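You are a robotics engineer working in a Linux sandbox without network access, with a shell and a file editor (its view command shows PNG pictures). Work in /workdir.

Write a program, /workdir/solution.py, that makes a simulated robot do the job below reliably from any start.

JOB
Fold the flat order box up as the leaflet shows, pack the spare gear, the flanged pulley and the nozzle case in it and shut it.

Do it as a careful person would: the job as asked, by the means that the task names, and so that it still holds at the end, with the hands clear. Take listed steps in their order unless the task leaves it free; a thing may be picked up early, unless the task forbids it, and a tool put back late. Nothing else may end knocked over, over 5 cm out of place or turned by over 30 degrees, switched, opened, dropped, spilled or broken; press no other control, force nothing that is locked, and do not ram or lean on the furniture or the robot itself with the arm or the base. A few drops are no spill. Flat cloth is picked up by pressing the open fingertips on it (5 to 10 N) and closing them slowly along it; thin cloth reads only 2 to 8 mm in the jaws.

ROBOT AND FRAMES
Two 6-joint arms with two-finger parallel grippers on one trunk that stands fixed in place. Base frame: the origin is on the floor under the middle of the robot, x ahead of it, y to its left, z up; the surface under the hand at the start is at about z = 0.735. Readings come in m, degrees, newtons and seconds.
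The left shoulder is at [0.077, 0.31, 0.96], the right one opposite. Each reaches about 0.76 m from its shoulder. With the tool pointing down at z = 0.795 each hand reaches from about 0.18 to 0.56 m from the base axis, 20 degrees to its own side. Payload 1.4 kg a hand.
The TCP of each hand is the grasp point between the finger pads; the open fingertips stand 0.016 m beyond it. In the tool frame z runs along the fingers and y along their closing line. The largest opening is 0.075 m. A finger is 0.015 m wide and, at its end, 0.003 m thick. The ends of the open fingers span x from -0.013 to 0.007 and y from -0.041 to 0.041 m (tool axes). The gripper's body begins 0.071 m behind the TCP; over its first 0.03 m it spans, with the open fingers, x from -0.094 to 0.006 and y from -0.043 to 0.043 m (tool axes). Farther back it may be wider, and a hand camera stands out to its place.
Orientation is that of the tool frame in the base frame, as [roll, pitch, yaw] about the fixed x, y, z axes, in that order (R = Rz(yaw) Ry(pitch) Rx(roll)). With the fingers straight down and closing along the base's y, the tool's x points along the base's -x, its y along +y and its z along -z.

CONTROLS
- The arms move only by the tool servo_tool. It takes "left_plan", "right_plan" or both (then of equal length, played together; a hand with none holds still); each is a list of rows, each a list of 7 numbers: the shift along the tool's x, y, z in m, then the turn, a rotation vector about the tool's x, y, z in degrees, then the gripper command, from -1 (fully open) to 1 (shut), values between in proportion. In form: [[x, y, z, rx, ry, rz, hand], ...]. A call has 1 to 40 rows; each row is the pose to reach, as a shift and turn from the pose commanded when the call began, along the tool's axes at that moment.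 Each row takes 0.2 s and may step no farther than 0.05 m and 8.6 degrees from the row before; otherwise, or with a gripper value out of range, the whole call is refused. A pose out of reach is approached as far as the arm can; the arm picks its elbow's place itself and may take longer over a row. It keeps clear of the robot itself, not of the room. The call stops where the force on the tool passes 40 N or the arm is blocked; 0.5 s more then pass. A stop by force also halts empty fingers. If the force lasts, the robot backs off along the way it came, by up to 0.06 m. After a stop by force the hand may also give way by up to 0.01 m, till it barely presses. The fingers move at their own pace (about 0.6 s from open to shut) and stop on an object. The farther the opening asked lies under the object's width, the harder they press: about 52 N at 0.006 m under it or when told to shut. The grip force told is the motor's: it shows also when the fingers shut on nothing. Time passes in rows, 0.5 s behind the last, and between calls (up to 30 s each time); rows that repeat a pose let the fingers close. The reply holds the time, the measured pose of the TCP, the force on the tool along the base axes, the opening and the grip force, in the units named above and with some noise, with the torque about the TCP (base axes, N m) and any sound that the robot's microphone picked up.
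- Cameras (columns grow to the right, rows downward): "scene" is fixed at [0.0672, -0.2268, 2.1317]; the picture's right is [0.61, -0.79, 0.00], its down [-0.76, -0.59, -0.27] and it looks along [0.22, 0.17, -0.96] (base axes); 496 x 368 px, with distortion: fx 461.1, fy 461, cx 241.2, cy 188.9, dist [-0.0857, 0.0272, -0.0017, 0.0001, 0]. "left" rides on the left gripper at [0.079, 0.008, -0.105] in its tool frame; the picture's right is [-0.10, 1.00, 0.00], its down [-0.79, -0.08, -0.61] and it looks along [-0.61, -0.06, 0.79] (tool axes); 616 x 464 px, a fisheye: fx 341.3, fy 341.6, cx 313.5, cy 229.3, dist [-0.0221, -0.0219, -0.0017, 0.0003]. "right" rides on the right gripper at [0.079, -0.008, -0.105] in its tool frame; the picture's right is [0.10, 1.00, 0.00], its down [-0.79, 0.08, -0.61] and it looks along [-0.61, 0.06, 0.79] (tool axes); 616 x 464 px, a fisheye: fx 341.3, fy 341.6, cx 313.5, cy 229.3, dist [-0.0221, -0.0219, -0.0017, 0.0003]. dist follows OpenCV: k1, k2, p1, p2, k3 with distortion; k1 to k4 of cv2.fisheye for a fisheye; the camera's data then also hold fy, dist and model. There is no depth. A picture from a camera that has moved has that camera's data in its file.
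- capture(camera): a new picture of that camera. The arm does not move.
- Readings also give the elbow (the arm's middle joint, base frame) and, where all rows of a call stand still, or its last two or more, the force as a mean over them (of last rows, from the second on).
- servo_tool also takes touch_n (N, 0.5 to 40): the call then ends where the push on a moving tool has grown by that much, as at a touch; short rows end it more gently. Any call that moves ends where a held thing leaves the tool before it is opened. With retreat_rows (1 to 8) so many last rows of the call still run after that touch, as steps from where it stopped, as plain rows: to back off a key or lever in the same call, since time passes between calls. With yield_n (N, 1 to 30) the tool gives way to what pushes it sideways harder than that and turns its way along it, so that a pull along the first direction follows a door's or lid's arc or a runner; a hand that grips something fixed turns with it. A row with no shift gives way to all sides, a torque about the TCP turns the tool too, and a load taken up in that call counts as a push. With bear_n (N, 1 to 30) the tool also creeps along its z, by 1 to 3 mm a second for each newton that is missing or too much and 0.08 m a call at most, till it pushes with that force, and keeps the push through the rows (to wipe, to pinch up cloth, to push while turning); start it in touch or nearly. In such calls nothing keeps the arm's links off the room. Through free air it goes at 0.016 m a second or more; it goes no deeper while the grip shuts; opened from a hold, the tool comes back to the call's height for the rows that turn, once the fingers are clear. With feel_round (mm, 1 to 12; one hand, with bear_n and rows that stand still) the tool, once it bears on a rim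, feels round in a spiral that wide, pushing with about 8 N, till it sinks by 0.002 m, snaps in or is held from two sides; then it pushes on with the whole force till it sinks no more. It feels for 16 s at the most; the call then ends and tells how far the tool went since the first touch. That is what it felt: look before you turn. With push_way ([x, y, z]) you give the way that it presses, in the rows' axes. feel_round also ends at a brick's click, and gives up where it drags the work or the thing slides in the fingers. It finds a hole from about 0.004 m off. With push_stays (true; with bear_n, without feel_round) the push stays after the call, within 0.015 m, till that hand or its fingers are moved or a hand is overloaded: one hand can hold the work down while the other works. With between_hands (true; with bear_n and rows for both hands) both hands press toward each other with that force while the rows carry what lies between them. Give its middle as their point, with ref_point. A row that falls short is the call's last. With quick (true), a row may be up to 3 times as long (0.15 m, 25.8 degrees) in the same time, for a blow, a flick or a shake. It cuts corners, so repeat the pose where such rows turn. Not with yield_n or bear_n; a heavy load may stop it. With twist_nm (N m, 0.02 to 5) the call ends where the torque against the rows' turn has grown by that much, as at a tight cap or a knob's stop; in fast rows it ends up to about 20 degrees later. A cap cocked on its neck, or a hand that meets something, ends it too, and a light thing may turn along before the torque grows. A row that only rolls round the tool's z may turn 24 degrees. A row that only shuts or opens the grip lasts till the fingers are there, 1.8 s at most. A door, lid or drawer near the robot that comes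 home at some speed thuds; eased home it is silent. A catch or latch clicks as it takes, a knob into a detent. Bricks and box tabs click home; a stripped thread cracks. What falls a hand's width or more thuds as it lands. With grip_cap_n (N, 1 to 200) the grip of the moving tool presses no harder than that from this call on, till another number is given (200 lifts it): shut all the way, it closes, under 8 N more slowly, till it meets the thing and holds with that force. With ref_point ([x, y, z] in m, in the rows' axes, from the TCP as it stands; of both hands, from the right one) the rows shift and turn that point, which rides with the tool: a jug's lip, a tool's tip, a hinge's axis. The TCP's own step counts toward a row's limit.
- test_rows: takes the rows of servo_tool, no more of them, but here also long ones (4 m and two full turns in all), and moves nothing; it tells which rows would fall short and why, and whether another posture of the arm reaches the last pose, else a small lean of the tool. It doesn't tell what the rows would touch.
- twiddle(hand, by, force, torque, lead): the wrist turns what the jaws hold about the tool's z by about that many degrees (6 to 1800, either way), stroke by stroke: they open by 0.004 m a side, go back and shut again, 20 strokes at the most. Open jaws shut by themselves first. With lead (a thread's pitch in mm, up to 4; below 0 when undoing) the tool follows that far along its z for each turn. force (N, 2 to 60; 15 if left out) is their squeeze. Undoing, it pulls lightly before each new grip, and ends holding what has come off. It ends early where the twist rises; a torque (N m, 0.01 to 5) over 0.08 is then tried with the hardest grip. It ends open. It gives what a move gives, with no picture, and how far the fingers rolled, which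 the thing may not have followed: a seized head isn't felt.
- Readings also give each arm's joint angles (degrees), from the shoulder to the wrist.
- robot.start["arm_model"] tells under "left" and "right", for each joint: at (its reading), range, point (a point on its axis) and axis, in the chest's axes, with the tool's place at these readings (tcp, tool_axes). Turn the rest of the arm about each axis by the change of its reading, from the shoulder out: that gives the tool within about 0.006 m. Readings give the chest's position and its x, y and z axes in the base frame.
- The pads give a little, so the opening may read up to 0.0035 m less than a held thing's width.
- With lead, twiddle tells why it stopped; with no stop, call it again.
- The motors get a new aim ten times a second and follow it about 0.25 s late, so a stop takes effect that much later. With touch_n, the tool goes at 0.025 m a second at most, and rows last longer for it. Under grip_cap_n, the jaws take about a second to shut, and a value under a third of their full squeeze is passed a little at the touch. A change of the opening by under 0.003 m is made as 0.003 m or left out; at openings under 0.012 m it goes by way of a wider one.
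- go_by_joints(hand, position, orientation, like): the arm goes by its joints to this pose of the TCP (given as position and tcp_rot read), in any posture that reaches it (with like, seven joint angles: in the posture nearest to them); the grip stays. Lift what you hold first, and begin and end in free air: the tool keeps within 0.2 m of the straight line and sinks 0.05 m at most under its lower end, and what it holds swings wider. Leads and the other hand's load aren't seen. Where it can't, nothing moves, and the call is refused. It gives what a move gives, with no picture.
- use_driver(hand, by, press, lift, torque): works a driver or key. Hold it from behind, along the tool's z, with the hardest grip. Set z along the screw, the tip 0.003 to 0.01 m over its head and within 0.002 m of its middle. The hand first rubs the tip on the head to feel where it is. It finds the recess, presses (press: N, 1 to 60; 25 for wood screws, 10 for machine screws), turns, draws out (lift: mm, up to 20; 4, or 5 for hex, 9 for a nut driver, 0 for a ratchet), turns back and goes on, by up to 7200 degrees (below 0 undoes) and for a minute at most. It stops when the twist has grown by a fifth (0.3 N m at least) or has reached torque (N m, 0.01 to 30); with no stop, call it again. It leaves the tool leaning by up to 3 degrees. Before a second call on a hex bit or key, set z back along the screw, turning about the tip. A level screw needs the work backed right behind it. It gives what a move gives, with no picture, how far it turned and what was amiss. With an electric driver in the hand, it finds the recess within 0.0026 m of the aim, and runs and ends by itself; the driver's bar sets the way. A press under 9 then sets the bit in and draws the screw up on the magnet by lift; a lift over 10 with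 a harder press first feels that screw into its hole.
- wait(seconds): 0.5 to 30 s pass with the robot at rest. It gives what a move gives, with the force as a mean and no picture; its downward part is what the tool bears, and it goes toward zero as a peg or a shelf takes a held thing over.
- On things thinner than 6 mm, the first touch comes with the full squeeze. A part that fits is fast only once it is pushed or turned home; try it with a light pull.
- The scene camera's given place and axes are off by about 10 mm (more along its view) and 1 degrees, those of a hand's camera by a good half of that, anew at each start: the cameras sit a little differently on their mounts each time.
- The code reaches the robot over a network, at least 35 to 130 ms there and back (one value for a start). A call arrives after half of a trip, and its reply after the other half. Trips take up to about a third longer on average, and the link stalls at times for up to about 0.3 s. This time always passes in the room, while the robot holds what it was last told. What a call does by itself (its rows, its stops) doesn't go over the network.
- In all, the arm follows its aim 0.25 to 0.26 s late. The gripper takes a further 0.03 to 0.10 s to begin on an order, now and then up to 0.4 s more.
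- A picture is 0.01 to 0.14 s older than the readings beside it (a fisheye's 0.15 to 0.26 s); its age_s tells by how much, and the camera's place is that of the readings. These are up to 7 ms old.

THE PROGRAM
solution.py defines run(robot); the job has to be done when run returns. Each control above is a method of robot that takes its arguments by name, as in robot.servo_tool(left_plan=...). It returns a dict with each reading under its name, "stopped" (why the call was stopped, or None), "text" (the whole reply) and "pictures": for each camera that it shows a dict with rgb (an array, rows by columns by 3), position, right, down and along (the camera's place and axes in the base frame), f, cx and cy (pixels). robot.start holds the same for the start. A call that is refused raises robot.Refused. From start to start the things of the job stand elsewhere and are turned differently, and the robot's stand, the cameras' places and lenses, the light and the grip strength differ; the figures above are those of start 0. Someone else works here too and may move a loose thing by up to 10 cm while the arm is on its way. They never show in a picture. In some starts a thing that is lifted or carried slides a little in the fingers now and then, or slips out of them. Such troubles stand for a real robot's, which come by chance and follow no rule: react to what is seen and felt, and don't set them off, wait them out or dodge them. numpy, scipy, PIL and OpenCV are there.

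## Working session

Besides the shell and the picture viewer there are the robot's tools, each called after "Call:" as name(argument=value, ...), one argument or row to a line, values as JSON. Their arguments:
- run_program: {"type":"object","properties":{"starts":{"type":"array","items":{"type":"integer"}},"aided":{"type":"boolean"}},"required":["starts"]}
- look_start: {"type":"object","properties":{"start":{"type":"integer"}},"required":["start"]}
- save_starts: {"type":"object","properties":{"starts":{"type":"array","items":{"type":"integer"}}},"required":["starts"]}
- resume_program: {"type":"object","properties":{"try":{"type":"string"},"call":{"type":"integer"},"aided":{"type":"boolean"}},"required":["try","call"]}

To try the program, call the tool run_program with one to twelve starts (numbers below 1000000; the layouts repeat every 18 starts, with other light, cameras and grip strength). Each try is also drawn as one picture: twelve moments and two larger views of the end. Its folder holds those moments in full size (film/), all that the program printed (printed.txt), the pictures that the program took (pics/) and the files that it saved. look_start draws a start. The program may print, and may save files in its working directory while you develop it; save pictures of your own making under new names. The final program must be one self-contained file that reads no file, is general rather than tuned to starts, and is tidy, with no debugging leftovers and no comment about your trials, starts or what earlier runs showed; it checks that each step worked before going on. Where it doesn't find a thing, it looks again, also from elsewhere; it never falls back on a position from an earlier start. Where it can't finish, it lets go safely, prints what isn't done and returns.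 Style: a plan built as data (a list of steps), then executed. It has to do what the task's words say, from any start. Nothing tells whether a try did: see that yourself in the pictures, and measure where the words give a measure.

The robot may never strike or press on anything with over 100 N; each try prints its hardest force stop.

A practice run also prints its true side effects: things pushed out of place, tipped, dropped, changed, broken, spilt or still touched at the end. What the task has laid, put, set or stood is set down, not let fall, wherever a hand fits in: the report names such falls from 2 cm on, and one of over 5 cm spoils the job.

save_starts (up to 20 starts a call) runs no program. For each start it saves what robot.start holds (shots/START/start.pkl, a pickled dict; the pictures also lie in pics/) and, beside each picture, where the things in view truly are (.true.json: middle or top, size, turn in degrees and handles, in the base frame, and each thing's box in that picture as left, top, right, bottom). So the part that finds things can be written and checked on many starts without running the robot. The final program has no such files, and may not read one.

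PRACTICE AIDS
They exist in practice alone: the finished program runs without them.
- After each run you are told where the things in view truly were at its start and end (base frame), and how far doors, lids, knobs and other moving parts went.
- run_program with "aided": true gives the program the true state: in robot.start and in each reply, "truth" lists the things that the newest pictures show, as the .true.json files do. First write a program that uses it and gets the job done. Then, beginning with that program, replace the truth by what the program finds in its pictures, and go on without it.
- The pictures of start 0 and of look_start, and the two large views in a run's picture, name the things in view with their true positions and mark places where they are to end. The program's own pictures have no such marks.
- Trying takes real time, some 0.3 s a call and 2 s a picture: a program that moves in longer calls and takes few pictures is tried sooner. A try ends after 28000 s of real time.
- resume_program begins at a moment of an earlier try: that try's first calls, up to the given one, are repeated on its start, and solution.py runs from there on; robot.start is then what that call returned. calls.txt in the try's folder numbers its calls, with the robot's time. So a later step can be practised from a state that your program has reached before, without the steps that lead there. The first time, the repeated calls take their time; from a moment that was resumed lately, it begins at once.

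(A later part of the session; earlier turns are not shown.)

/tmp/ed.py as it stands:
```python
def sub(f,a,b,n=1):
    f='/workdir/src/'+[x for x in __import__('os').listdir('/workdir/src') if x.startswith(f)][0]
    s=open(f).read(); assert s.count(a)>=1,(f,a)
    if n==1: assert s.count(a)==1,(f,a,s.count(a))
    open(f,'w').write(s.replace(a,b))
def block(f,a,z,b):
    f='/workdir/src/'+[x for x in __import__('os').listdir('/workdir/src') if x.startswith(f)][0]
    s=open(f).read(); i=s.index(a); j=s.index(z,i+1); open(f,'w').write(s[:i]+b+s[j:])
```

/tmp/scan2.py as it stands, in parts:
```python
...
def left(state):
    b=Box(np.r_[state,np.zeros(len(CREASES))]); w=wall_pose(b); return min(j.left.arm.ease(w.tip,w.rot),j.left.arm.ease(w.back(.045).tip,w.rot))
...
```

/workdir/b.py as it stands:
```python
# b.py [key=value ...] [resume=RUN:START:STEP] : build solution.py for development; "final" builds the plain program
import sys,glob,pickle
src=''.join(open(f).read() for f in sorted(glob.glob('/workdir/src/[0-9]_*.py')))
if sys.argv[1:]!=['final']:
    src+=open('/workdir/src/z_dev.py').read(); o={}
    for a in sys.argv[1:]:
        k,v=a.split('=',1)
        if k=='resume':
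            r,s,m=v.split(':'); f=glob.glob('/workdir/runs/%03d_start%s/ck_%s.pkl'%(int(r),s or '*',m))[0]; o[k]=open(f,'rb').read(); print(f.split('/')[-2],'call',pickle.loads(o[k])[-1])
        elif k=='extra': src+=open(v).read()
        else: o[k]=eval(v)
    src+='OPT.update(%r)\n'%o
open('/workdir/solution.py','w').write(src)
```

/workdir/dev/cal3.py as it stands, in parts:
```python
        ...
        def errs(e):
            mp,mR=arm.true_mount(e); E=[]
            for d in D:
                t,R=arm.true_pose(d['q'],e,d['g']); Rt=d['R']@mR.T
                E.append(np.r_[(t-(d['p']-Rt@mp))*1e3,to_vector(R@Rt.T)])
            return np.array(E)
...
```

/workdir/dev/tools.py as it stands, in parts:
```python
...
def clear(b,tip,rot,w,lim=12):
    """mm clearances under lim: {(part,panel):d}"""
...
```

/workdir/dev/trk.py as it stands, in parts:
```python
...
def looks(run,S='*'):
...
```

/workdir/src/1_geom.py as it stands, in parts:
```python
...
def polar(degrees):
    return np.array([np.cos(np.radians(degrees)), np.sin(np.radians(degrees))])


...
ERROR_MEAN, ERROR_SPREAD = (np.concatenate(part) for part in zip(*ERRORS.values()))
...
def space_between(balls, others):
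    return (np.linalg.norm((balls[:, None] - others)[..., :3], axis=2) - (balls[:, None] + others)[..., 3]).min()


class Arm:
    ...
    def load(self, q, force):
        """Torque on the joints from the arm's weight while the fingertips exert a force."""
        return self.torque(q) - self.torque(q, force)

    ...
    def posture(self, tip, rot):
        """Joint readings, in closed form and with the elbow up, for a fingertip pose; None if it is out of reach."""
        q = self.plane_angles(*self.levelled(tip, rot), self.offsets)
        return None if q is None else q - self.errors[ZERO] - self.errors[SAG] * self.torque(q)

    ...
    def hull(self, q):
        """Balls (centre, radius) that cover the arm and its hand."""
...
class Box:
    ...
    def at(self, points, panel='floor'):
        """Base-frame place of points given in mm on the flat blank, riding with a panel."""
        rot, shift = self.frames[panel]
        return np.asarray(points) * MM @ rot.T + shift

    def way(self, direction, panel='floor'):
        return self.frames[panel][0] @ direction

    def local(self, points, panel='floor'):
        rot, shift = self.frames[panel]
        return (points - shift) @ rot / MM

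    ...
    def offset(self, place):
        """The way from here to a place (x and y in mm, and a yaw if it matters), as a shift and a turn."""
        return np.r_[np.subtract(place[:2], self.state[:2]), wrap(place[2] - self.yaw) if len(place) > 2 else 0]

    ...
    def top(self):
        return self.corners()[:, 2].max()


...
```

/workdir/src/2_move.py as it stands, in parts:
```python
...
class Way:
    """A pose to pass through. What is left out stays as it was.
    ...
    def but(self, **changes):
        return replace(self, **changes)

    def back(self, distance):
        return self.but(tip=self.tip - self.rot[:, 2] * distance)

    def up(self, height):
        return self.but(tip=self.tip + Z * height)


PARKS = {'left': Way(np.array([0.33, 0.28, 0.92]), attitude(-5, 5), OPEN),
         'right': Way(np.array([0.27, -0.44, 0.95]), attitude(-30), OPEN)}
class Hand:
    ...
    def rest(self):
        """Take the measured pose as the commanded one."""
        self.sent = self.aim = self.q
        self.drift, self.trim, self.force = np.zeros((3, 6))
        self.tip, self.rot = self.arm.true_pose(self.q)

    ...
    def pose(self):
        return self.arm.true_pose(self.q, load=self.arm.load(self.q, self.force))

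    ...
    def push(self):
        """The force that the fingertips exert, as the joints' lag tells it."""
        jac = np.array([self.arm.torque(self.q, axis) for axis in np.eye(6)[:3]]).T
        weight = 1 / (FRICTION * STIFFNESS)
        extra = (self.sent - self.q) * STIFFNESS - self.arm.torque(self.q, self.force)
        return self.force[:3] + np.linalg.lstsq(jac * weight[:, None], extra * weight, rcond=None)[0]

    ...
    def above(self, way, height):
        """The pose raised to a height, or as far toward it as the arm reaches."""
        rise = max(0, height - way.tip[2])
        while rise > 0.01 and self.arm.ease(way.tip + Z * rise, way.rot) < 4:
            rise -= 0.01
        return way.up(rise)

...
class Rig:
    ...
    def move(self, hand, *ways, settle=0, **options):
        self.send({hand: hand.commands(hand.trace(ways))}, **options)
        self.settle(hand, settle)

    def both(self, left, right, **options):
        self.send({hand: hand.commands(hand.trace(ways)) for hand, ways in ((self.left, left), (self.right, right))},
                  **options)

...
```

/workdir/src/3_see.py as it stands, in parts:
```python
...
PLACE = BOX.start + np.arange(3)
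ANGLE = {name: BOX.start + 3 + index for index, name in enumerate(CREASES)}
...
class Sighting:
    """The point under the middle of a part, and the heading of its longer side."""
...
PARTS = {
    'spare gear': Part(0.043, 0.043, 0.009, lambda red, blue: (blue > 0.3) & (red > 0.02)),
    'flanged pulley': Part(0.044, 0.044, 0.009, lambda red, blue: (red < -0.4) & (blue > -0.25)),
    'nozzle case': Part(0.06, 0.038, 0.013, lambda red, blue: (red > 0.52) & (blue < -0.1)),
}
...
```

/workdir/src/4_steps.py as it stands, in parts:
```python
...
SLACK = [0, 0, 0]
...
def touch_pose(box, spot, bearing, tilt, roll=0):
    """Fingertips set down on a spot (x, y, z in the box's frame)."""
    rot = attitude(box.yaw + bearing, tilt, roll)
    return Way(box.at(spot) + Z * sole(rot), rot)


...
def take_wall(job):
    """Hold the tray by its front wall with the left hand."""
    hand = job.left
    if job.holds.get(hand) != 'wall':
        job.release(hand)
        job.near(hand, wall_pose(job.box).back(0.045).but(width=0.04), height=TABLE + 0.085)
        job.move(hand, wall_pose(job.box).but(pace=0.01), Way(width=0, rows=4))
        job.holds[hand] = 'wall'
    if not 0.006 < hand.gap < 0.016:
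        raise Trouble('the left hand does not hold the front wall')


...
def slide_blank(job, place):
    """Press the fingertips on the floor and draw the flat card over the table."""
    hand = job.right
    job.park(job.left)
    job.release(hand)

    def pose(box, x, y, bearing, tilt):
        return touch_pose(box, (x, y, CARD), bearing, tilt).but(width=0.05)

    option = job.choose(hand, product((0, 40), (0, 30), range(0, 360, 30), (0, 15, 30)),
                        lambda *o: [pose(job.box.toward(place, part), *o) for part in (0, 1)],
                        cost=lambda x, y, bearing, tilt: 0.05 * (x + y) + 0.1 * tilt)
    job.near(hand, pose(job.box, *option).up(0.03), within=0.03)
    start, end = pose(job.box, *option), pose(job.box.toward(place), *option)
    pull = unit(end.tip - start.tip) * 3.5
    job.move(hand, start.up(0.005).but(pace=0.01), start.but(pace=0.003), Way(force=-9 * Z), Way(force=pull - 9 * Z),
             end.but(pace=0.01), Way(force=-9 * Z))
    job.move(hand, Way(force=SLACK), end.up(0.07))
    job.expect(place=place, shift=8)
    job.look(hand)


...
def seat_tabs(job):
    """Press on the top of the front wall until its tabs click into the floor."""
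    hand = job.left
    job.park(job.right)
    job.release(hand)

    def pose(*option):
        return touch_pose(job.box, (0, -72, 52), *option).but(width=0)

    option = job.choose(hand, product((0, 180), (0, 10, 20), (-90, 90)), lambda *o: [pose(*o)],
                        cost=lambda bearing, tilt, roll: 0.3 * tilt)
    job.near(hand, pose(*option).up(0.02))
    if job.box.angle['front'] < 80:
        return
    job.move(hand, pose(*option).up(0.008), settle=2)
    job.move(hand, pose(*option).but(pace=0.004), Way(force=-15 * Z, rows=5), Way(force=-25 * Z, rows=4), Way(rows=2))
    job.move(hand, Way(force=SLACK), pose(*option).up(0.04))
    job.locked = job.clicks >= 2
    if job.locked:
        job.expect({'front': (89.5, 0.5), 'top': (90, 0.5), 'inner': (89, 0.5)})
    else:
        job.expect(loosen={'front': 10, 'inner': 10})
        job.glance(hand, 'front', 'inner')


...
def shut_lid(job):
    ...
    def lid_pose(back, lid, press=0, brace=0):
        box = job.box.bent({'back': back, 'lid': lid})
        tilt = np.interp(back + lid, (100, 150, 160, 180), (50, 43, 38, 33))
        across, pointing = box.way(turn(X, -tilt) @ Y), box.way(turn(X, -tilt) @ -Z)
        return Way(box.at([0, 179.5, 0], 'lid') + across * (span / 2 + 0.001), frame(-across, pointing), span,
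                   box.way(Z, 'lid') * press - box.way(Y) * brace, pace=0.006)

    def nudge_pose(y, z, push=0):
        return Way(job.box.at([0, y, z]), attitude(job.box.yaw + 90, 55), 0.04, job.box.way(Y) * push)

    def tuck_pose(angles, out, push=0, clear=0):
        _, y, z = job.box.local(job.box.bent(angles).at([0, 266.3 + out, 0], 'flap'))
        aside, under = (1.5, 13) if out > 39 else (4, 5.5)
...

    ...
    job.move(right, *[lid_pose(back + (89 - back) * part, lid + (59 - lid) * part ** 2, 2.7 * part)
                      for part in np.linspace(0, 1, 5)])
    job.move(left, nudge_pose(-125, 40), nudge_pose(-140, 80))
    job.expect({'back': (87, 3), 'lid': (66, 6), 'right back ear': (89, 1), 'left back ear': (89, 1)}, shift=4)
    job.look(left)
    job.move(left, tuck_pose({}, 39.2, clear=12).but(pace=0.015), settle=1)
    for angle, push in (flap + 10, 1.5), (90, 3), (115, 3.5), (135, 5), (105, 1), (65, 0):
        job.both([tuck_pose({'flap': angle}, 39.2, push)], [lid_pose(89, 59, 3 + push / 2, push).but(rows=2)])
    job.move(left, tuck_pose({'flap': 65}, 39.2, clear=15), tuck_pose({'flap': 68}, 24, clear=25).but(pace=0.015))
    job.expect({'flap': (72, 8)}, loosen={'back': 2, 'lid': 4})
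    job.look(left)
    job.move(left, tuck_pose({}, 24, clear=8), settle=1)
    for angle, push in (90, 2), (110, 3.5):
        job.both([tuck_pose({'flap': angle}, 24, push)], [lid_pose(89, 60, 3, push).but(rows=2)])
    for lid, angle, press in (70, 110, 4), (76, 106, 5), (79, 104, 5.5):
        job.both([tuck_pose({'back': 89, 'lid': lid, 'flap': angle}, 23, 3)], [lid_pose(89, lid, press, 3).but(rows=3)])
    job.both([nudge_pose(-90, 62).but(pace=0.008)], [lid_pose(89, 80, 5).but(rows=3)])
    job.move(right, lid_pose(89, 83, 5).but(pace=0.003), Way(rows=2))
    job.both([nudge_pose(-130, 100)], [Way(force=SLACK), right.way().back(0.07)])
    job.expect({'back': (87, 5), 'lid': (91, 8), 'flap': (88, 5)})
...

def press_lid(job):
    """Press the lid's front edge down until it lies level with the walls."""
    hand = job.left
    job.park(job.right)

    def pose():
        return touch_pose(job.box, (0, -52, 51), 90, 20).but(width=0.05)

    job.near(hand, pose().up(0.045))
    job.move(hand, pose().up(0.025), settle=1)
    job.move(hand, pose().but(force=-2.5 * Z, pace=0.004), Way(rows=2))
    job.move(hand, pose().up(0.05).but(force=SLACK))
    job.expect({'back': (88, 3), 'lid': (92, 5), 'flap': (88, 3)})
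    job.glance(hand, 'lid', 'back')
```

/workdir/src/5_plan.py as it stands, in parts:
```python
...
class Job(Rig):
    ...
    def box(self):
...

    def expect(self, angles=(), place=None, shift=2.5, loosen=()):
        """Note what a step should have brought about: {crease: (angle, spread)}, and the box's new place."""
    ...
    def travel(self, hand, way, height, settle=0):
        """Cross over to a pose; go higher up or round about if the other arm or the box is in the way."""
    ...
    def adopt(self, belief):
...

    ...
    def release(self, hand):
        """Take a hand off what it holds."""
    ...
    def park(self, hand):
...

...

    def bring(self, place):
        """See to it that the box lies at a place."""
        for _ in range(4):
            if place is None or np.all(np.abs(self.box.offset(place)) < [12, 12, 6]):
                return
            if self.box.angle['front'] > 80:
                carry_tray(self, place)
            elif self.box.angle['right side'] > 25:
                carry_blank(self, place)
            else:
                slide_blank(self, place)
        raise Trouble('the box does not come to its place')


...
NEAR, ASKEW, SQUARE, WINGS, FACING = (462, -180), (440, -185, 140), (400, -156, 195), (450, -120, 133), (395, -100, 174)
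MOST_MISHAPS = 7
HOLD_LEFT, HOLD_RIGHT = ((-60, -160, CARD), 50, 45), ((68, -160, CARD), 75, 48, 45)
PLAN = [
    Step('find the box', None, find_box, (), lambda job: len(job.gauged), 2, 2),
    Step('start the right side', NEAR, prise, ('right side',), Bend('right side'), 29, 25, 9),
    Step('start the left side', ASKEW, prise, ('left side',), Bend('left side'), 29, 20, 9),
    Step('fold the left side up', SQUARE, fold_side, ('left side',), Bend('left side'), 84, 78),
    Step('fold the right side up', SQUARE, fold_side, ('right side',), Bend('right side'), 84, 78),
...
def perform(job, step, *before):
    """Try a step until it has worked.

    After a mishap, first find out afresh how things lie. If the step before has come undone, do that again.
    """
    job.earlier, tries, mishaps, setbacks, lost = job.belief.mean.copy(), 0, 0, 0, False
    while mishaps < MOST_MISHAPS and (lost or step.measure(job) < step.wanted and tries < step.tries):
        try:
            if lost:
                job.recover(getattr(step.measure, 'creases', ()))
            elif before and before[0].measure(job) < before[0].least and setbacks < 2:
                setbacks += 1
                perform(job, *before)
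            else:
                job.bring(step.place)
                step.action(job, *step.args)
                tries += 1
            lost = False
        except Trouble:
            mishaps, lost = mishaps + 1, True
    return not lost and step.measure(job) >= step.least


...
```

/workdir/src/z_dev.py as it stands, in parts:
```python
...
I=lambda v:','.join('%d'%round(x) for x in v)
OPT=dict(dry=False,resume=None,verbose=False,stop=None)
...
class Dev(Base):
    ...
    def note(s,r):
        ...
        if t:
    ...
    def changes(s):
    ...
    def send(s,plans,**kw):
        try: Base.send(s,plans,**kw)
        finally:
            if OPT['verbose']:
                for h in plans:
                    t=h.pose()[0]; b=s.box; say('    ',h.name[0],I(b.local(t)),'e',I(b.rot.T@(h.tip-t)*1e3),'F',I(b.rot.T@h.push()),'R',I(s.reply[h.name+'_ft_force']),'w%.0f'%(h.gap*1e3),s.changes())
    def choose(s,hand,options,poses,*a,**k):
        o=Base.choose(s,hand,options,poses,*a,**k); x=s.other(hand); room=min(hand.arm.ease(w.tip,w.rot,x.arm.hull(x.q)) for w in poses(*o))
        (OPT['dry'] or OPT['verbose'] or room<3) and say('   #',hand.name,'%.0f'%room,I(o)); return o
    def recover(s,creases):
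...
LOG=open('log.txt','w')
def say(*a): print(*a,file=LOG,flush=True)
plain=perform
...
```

```bash
cd /workdir && python3 - <<'E'
exec(open('/tmp/ed.py').read())
sub('z',"""            if OPT['verbose']:
                for h in plans:
                    t=h.pose()[0]; b=s.box; say('    ',h.name[0],I(b.local(t)),'e',I(b.rot.T@(h.tip-t)*1e3),'F',I(b.rot.T@h.push()),'R',I(s.reply[h.name+'_ft_force']),'w%.0f'%(h.gap*1e3),s.changes())
""","""            if not OPT['dry']:
                keep=None if s.shown is None else s.shown.copy()
                if not OPT['verbose']: s.shown=s.__dict__.get('vshown',keep)
                for h in plans:
                    t=h.pose()[0]; b=s.box; (say if OPT['verbose'] else note)('    ',h.name[0],I(b.local(t)),'e',I(b.rot.T@(h.tip-t)*1e3),'F',I(b.rot.T@h.push()),'R',I(s.reply[h.name+'_ft_force']),'w%.0f'%(h.gap*1e3),s.changes())
                if not OPT['verbose']: s.vshown=None if s.shown is None else s.shown.copy(); s.shown=keep
""")
sub('z',"def say(*a): print(*a,file=LOG,flush=True)","FULL=open('full.txt','w')\ndef note(*a): print(*a,file=FULL,flush=True)\ndef say(*a): print(*a,file=LOG,flush=True); note(*a)")
sub('z',"(OPT['dry'] or OPT['verbose'] or room<3) and say('   #',hand.name,'%.0f'%room,I(o))","(say if OPT['dry'] or OPT['verbose'] or room<3 else note)('   #',hand.name,'%.0f'%room,I(o))")
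E
cat lg.py; for f in $(grep -l "shut the lid" runs/*/log.txt); do n=$(sed -n '/shut the lid/,$p' $f | grep -c " e "); [ $n -gt 10 ] && echo $f $n; done; for f in runs/09[5-9]*/log.txt runs/10[0-5]*/log.txt; do sed -n '/shut the lid/,/press the lid/p' $f | grep -E "^  l[0-9]+ .*fl~" | head -1 | cut -c1-130 | sed "s|^|${f:5:11}|"; done
```

```text
# lg.py RUN [START] [from-step[:to]] : compact log; without a step only tries, troubles and errors
import sys,glob,re
for d in sorted(glob.glob('/workdir/runs/%03d_start%s'%(int(sys.argv[1]),sys.argv[2] if len(sys.argv)>2 else '*'))):
    L=open(d+'/log.txt').read().split('\n')
    if len(sys.argv)>3:
        a,_,b=sys.argv[3].partition(':'); on=False
        for l in L:
            if l[:2].isdigit(): on=int(a)<=int(l[:2])<=int(b or a)
            if on: print(re.sub(r'(\s*\|)+',' |',l.strip())[:170])
        continue
    out=d.split('start')[-1]+':'
    for l in L:
        if l[:2].isdigit(): out+=' [%s]'%l[:2].lstrip('0'); step=int(l[:2])
        elif l.startswith('   at q') or 'hand out' in l: out+=' {%s}'%l.strip()[-110:]
        elif l.startswith(('LEFT','TROUBLE','  RECOVER')): out+=' <%s>'%l.strip()[:150 if l[0]=='T' else 70]
        elif re.match(r'  [lr]\d',l):
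            v=[x for x in re.findall(r'(\w+)~(-?\d+)',l.split('|')[0]) if not(step>11 and x[0] in('rfe','lfe','t','i') and step!=12)]; out+=''.join(' '+a+b for a,b in v[:3])+(',' if v else '')
            e=[x for x in re.findall(r' ([a-z]+[-+]\d+)',l.split('| E')[-1]) if '| E' in l and int(re.search(r'\d+',x).group())>(6 if step<13 or not re.match('rfe|lfe|t|i',x) else 25)]
            if e: out+=' !%s:%s'%(l.split()[0],''.join(e))
            sh=int(l.split()[2][1:])
            if sh<78 and int(l.split()[1][1:])>20: out+=' ?%s.%d'%(l.split()[0],sh)
    print(out)
runs/071_start7/log.txt 79
runs/072_start7/log.txt 80
runs/073_start7/log.txt 87
runs/075_start7/log.txt 51
runs/076_start7/log.txt 95
runs/077_start7/log.txt 42
runs/106_start37/log.txt 41
095_start24  l408 n133 .92 l~64 fl~74 rfe~92(7) lfe~97(6) | @391,-92,173 l=69 fl=70  | E 2,0,0 i+4 b+3 fl+4 lfe+8
095_start26  l381 n145 .90 l~61 fl~74 lfe~97(4) | @393,-91,175 b=84 l=68 fl=70  | E 8,-9,-2 i+6 b+4 l-3 fl+3 rfe+7
095_start28  l436 n152 .84 l~63 fl~71 | @399,-97,174 b=84 l=68 fl=70  | E 1,2,0 rfe+4
099_start31  l405 n137 .87 l~63 fl~75 lfe~89(6) | @397,-92,175 b=86 l=65 fl=71  | E -2,1,0 t-3 i+3 fl+4 rfe+6
099_start32  l438 n149 .90 l~66 fl~73 | @405,-98,174 l=68 fl=70  | E -6,4,0 fl+3 rfe-8 lfe+3
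099_start33  l486 n147 .89 l~67 fl~71 lfe~88(8) | @396,-94,174 b=84 l=69 fl=70  | E -4,3,0 rfe-6
099_start34  l430 n133 .89 l~67 fl~72 | @398,-97,175 b=84 l=70 fl=69  | E -3,5,1 lfe-4
099_start35  l448 n116 .94 l~69 fl~66 lfe~88(8) | b=85 l=72 fl=70  | E -14,1,0 i+7 fl-3 rfe+4
103_start30  l454 n145 .94 l~63 fl~72 rfe~92(8) | @384,-91,174 b=85 l=66 fl=71  | E 12,-1,0 lfe+8
103_start36  l451 n134 .89 l~62 fl~70 | @397,-90,174 b=84 l=67 fl=69  | E -4,4,0 i+5 b+3 lfe+5
103_start37  l454 n147 .85 l~64 fl~72 | @401,-90,175 b=84 l=68 fl=70  | E -3,-2,0 i+7 b+3 rfe+6 lfe-12
103_start38  l480 n154 .89 l~62 fl~70 | b=83 l=66 fl=72 rbe=89  | E -4,2,0 i+11 lfe+5
103_start39  l466 n137 .93 l~63 fl~68 lfe~88(8) | @404,-84,176 b=84 l=68 fl=70  | E -7,-7,-1 
105_start34  l468 n116 .90 l~68 fl~66 | @400,-95,176 b=85 l=72 fl=69  | E -3,3,0 i+8 lfe+8
105_start37  l417 n115 .88 l~69 fl~67 lfe~89(8) | b=85 l=73 fl=67  | E -3,-2,0 i+7 rfe-11
105_start40  l402 n120 .89 l~68 fl~69 lfe~88(8) | l=72 fl=68  | E -2,8,1 rw-4
105_start41  l446 n116 .89 l~69 fl~69 rfe~96(4) | b=85 l=73 fl=68  | E -12,0,0 i+6 rfe+6 lfe-10
105_start42  l474 n161 .88 l~59 fl~72 lfe~95(6) | @395,-95,174 b=86 l=63 fl=70  | E 2,-2,0 i+8 lfe+5
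```

```bash
cd /workdir && python3 - <<'E'
exec(open('/tmp/ed.py').read())
block('4',"    job.move(left, tuck_pose({}, 24, clear=8), settle=1)","def press_lid",'''    ahead = 0.55 * (job.box.angle['back'] + job.box.angle['lid'] - 148)
    job.move(left, tuck_pose({}, 26, clear=8), settle=1)
    for angle, push in (90, 2), (110, 4):
        job.both([tuck_pose({'flap': angle}, 26, push)], [lid_pose(89, 60, 3, push).but(rows=2)])
    for lid, angle, press in (74, 108, 4), (79, 105, 5), (82, 104, 5.5):
        job.both([tuck_pose({'back': 86, 'lid': lid + 3, 'flap': angle}, 25, 3.5)],
                 [lid_pose(89, lid - ahead, press, 3.5).but(rows=3)])
    job.both([nudge_pose(-90, 62).but(pace=0.008)], [lid_pose(89, 82 - ahead, 5).but(rows=3)])
    job.move(right, lid_pose(89, 83, 5).but(pace=0.003), Way(rows=2))
    job.both([nudge_pose(-130, 100)], [Way(force=SLACK), right.way().back(0.07)])
    job.park(right)
    job.expect({'back': (87, 5), 'lid': (91, 8), 'flap': (88, 5)})
    job.glance(left, 'back', 'lid')


''')
sub('4',"tuck_pose({'flap': 68}, 24, clear=25)","tuck_pose({'flap': 68}, 26, clear=25)")
E
python3 - <<'E'
import pickle,glob,numpy as np
np.set_printoptions(precision=1,suppress=True,linewidth=200)
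E=[]
for f in sorted(glob.glob('/workdir/runs/09[5-9]*/looks.pkl')+glob.glob('/workdir/runs/10[0-5]*/looks.pkl')):
    L=pickle.load(open(f,'rb'))
    if len(L)>60: E.append([l for l in L if l['step']<=13][-1]['after'][:60])
E=np.array(E); pickle.dump(E,open('/tmp/errs.pkl','wb')); print(len(E))
for a in(0,30): print(E[:,a:a+30].mean(0)[np.r_[:6,18:24]],'\n',E[:,a:a+30].std(0)[np.r_[:6,18:24]])
E
cat > /workdir/dev/reach.py <<'E'
# reach.py SEED COUNT : dry runs with odd places and arm errors; prints each step's least margins
import sys,pickle,json,os,numpy as np
os.makedirs('/tmp/dry%s'%sys.argv[1],exist_ok=True); os.chdir('/tmp/dry%s'%sys.argv[1])
N={'__name__':'x'}; exec(''.join(open(f).read() for f in sorted(__import__('glob').glob('/workdir/src/[0-9]_*.py'))),N); globals().update(N)
rng=np.random.default_rng(int(sys.argv[1])); ERRS=pickle.load(open('/tmp/errs.pkl','rb')); ONLY=eval(sys.argv[3]) if len(sys.argv)>3 else range(1,27)
class R:
    start=pickle.load(open('/workdir/shots/23/start.pkl','rb')); Refused=KeyError
OUT=[]; CUR={}
class Dry(Job):
    def send(s,plans,**k):
        n=max(map(len,plans.values()))
        for k in range(0,n):
            for h,p in plans.items(): h.q=h.sent=p[min(k,len(p)-1)][0]; h.gap=max(0.009 if h is s.left else 0.003,p[-1][1],0.04*(h is s.left and s.index in(21,22,23)))
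            for h in plans:
                A=h.arm; m=np.minimum(h.q-A.low,A.high-h.q); CUR[h.name[0]+'elbow']=min(CUR.get(h.name[0]+'elbow',99),h.q[2])
                j=m.argmin(); key=h.name[0]+'j%d'%j; CUR[key]=min(CUR.get(key,99),m[j])
            if k%2==0 or k==n-1: CUR['apart']=min(CUR.get('apart',99),space_between(s.left.arm.hull(s.left.q),s.right.arm.hull(s.right.q))*1e3)
    def look(s,hand): pass
    def glance(s,hand,*c):
        s.travel(hand,hand.above(hand.way(),s.box.top()+0.04),s.box.top()+0.03)
    def settle(s,*a,**k): pass
    def find(s,name): return s.spot(0,name)
    def spot(s,hand,name): return Sighting(np.r_[s.at[name]*1e-3,0.746],s.yaw)
for it in range(int(sys.argv[2])):
    j=Dry(R); b=j.belief; e=ERRS[rng.integers(len(ERRS))]; b.mean[:60]=(np.r_[ERROR_MEAN,ERROR_MEAN]+rng.normal(size=60)*np.r_[ERROR_SPREAD,ERROR_SPREAD]) if it%2 else e
    b.mean[PLACE]=[rng.uniform(450,505),rng.uniform(-198,-156),rng.uniform(147,210)]; j.adopt(b); j.clicks=2
    c=np.array([rng.uniform(470,522),rng.uniform(119,175)]); j.yaw=rng.uniform(61,107); d=polar(j.yaw-90)*82; j.at=dict(zip(PARTS,(c-d,c,c+d)))
    for k,st in list(enumerate(PLAN))[1:]:
        j.index=k; CUR.clear(); why=''
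        try:
            if k in ONLY or k<4:
                for rep in range(2 if k in(1,2) else 1):
                    if k==3: j.belief.mean[ANGLE['right side']]=35; j.belief.mean[ANGLE['left side']]=35
                    j.bring(st.place)
                    if st.place:
                        j.holds.clear(); j.belief.mean[PLACE]+=j.box.offset(st.place); j.belief.mean[PLACE]+=rng.choice([-1,1,1,-1,0],3)*rng.uniform(0.6,1,3)*[12,12,6*(len(st.place)>2)]
                    if k==2: j.belief.mean[ANGLE['right side']]=35
                    st.action(j,*st.args)
                    if k==1: j.belief.mean[ANGLE['right side']]=20+15*rep
        except Trouble as t: why=str(t)[4:]+' @%s'%j.box.offset(st.place or FACING).round()
        if why or not(k in ONLY or k<4):
            for h in j.hands.values(): h.q=h.arm.posture(PARKS[h.name].tip,PARKS[h.name].rot); h.rest()
            j.holds.clear()
        S={3:{'left side':88},4:{'right side':88},5:{'right front ear':82},6:{'right back ear':82},7:{'left back ear':82},8:{'left front ear':80},9:{'top':10},10:{'top':60},11:{'front':40,'top':45},12:{'front':89,'top':82,'inner':96},13:{'top':90,'inner':90},14:{'back':31,'lid':34},15:{'back':rng.uniform(37,45),'lid':rng.uniform(31,44)},16:{'right wing':76,'lid':31},17:{'right wing':92,'lid':rng.uniform(25,32)},18:{'back':rng.uniform(29,36),'left wing':80},19:{'left wing':92},20:{'flap':54,'back':32,'lid':35},24:{'back':45,'lid':37},25:{'back':87,'lid':90,'flap':88}}
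        for n,a in S.get(k,{}).items(): j.belief.mean[ANGLE[n]]=a
        if k>3 and st.place and k not in ONLY: j.belief.mean[PLACE]=st.place
        OUT.append((k,dict(CUR),why))
pickle.dump(OUT,open('/tmp/reach%s.pkl'%sys.argv[1],'wb'))
E
cat > /workdir/dev/reach_sum.py <<'E'
import pickle,numpy as np
O=sum((pickle.load(open('/tmp/reach%d.pkl'%k,'rb')) for k in(1,2)),[])
for k in range(1,27):
    R=[o for o in O if o[0]==k and (o[1] or o[2])]; out=''
    for key in sorted({x for o in R for x in o[1]}):
        v=np.array([o[1].get(key,99) for o in R]); lim=28 if 'elbow' in key else 12 if key=='apart' else 1
        if v.min()<lim: out+=' %s %.0f (%d)'%(key,v.min(),(v<lim).sum())
    W=[o[2] for o in R if o[2]]
    if out or W: print(k,'n%d'%len(R),out,'| FAIL %d'%len(W) if W else '',*W[:2])
E
export OMP_NUM_THREADS=1 OPENBLAS_NUM_THREADS=1; time (python3 dev/reach.py 1 16 & python3 dev/reach.py 2 16; wait); python3 dev/reach_sum.py
```

```text
23
[-0.1 -0.3  0.6  0.1  0.3  0.5 -0.2 -0.9 -0.7  0.2 -0.9  0. ] 
 [0.4 0.2 0.3 2.2 1.1 1.7 4.6 1.9 1.  0.1 0.2 0.1]
[ 0.1 -0.4  0.3 -0.   0.4 -0.   0.4  0.9 -2.2  0.1 -0.7  0. ] 
 [0.5 0.2 0.3 1.9 1.6 2.1 4.2 1.7 1.3 0.2 0.2 0.1]
4 n32  apart 10 (1) 
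5 n32  apart -5 (3) 
6 n32  apart 4 (2) 
8 n32  relbow 25 (2) rj3 -0 (4) 
9 n32  relbow 25 (2) rj3 -0 (4) 
12 n32  lelbow 26 (1) 
13 n32  lelbow 24 (4) | FAIL 7 left hand cannot reach [0.387, -0.088, 0.808] @[-11.   0.  -5.] left hand cannot reach [0.387, -0.088, 0.808] @[-10.   0.  -4.]
14 n32  apart 10 (1) lelbow 24 (4) | FAIL 1 right hand cannot reach [0.469, -0.42, 0.948] @[ 0.  8. -5.]
real	3m1.659s
user	5m53.578s
sys	0m0.198s
```

```bash
cd /workdir && python3 - <<'E'
exec(open('/tmp/ed.py').read())
sub('4','''    hand = job.left
    job.park(job.right)
    job.release(hand)

    def pose(*option):
        return touch_pose(job.box, (0, -72, 52), *option).but(width=0)
''','''    hand = job.right
    job.park(job.left)
    job.release(hand)

    def pose(*option):
        return touch_pose(job.box, (0, -72, 52), *option).but(width=0)
''')
sub('4',"(0, 10, 20), (-90, 90)), lambda *o: [pose(*o)],","(0, 10, 20), (-90, 90)), lambda *o: [pose(*o), pose(*o).up(0.04)],")
sub('5','''    def bring(self, place):
        """See to it that the box lies at a place."""
        for _ in range(4):
            if place is None or np.all(np.abs(self.box.offset(place)) < [12, 12, 6]):''','''    def bring(self, place, strict):
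        """See to it that the box lies at a place."""
        for slack in 5 if strict else 12, 12, 12, 12:
            if place is None or np.all(np.abs(self.box.offset(place)) * [1, 1, 2] < slack):''')
sub('5',"job.bring(step.place)","job.bring(step.place, strict=mishaps > 1 and not tries)")
sub('5',"MOST_MISHAPS = 7","MOST_MISHAPS = 8")
E
sed -i 's/j.bring(st.place)/j.bring(st.place,False)/' dev/reach.py; export OMP_NUM_THREADS=1 OPENBLAS_NUM_THREADS=1; time (python3 dev/reach.py 1 12 "(12,13,14)" & python3 dev/reach.py 2 12 "(12,13,14)"; wait); python3 dev/reach_sum.py; grep -h -B1 -A1 "the force" runs/105*/log.txt | cut -c1-220
```

```text
12 n24  lelbow 27 (1) 
13 n24  lelbow 25 (1) 
14 n24  rj3 -0 (1) 
  r30 n120 .86  |  | E -4,2,0 
   !! stopped in row 1 (right hand): the force on the tool passed its limit at 40 N (the readings are from after the stop); the commanded pose is now the measured one
  RECOVER ['a move was stopped: stopped in row 1 (right hand): the force on the tool passed its limit at 40 N (the readings are from after the stop); the commanded pose is now the measured one'] @469,-187,170 
  r44 n201 .93 rs~-2(3) | @474,-187,170  | E -4,5,0 rs-3
--
  r82 n108 .87  |  | E -3,2,0 
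   !! stopped in row 6 (right hand): the force on the tool passed its limit at 40 N (the readings are from after the stop); the commanded pose is now the measured one
  RECOVER ['a move was stopped: stopped in row 6 (right hand): the force on the tool passed its limit at 40 N (the readings are from after the stop); the commanded pose is now the measured one'] 
  r98 n176 .85 ls~2 |  | E -2,2,0 
--
  r107 n106 .85  |  | E 2,0,0 
   !! stopped in row 1 (right hand): the force on the tool passed its limit at 40 N (the readings are from after the stop); the commanded pose is now the measured one
  RECOVER ['a move was stopped: stopped in row 1 (right hand): the force on the tool passed its limit at 40 N (the readings are from after the stop); the commanded pose is now the measured one'] @439,-192,139 
  r119 n173 .91 ls~1 | @438,-190,139  | E 2,0,1 
real	0m37.290s
user	1m11.317s
sys	0m0.165s
```

```bash
cd /workdir && python3 - <<'E'
import pickle,glob,numpy as np
n=0
for f in sorted(glob.glob('/workdir/runs/0[89]*/looks.pkl')+glob.glob('/workdir/runs/10[0-5]*/looks.pkl')):
    L=pickle.load(open(f,'rb'))
    if len(L)<25: continue
    n+=1; first={}; out=[]
    for l in L:
        T=l['T']
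        for k in('spare gear','flanged pulley','nozzle case','order board','leaflet'):
            if k in T:
                c=np.array(T[k]['centre'][:2]); d=np.linalg.norm(c-first.setdefault(k,c))
                if d>0.004 and c[1]>0.02 and T[k]['centre'][2]<0.765: out.append((l['step'],k,round(d*1e3))); first[k]=c
        if 'flat order box' in l['seen'] and l['step']>0:
            d=np.linalg.norm(l['mean'][60:62]-np.array(T['flat order box']['centre'][:2])*1e3)
            if d>28: out.append((l['step'],'box',round(d)))
    if out: print(f[14:25],out[:6])
print(n)
E
python3 b.py verbose=0
```

```text
103_start34 [(14, 'box', 83), (14, 'box', 145), (14, 'box', 87), (14, 'box', 148), (14, 'box', 135), (14, 'box', 151)]
103_start36 [(14, 'box', 90), (14, 'box', 92)]
103_start37 [(15, 'box', 111), (26, 'box', 38), (26, 'box', 144), (26, 'box', 37), (26, 'box', 143), (26, 'box', 37)]
103_start38 [(14, 'spare gear', 32), (14, 'flanged pulley', 33), (14, 'nozzle case', 32), (14, 'box', 34), (14, 'box', 119), (14, 'box', 81)]
105_start37 [(25, 'box', 94)]
30
```

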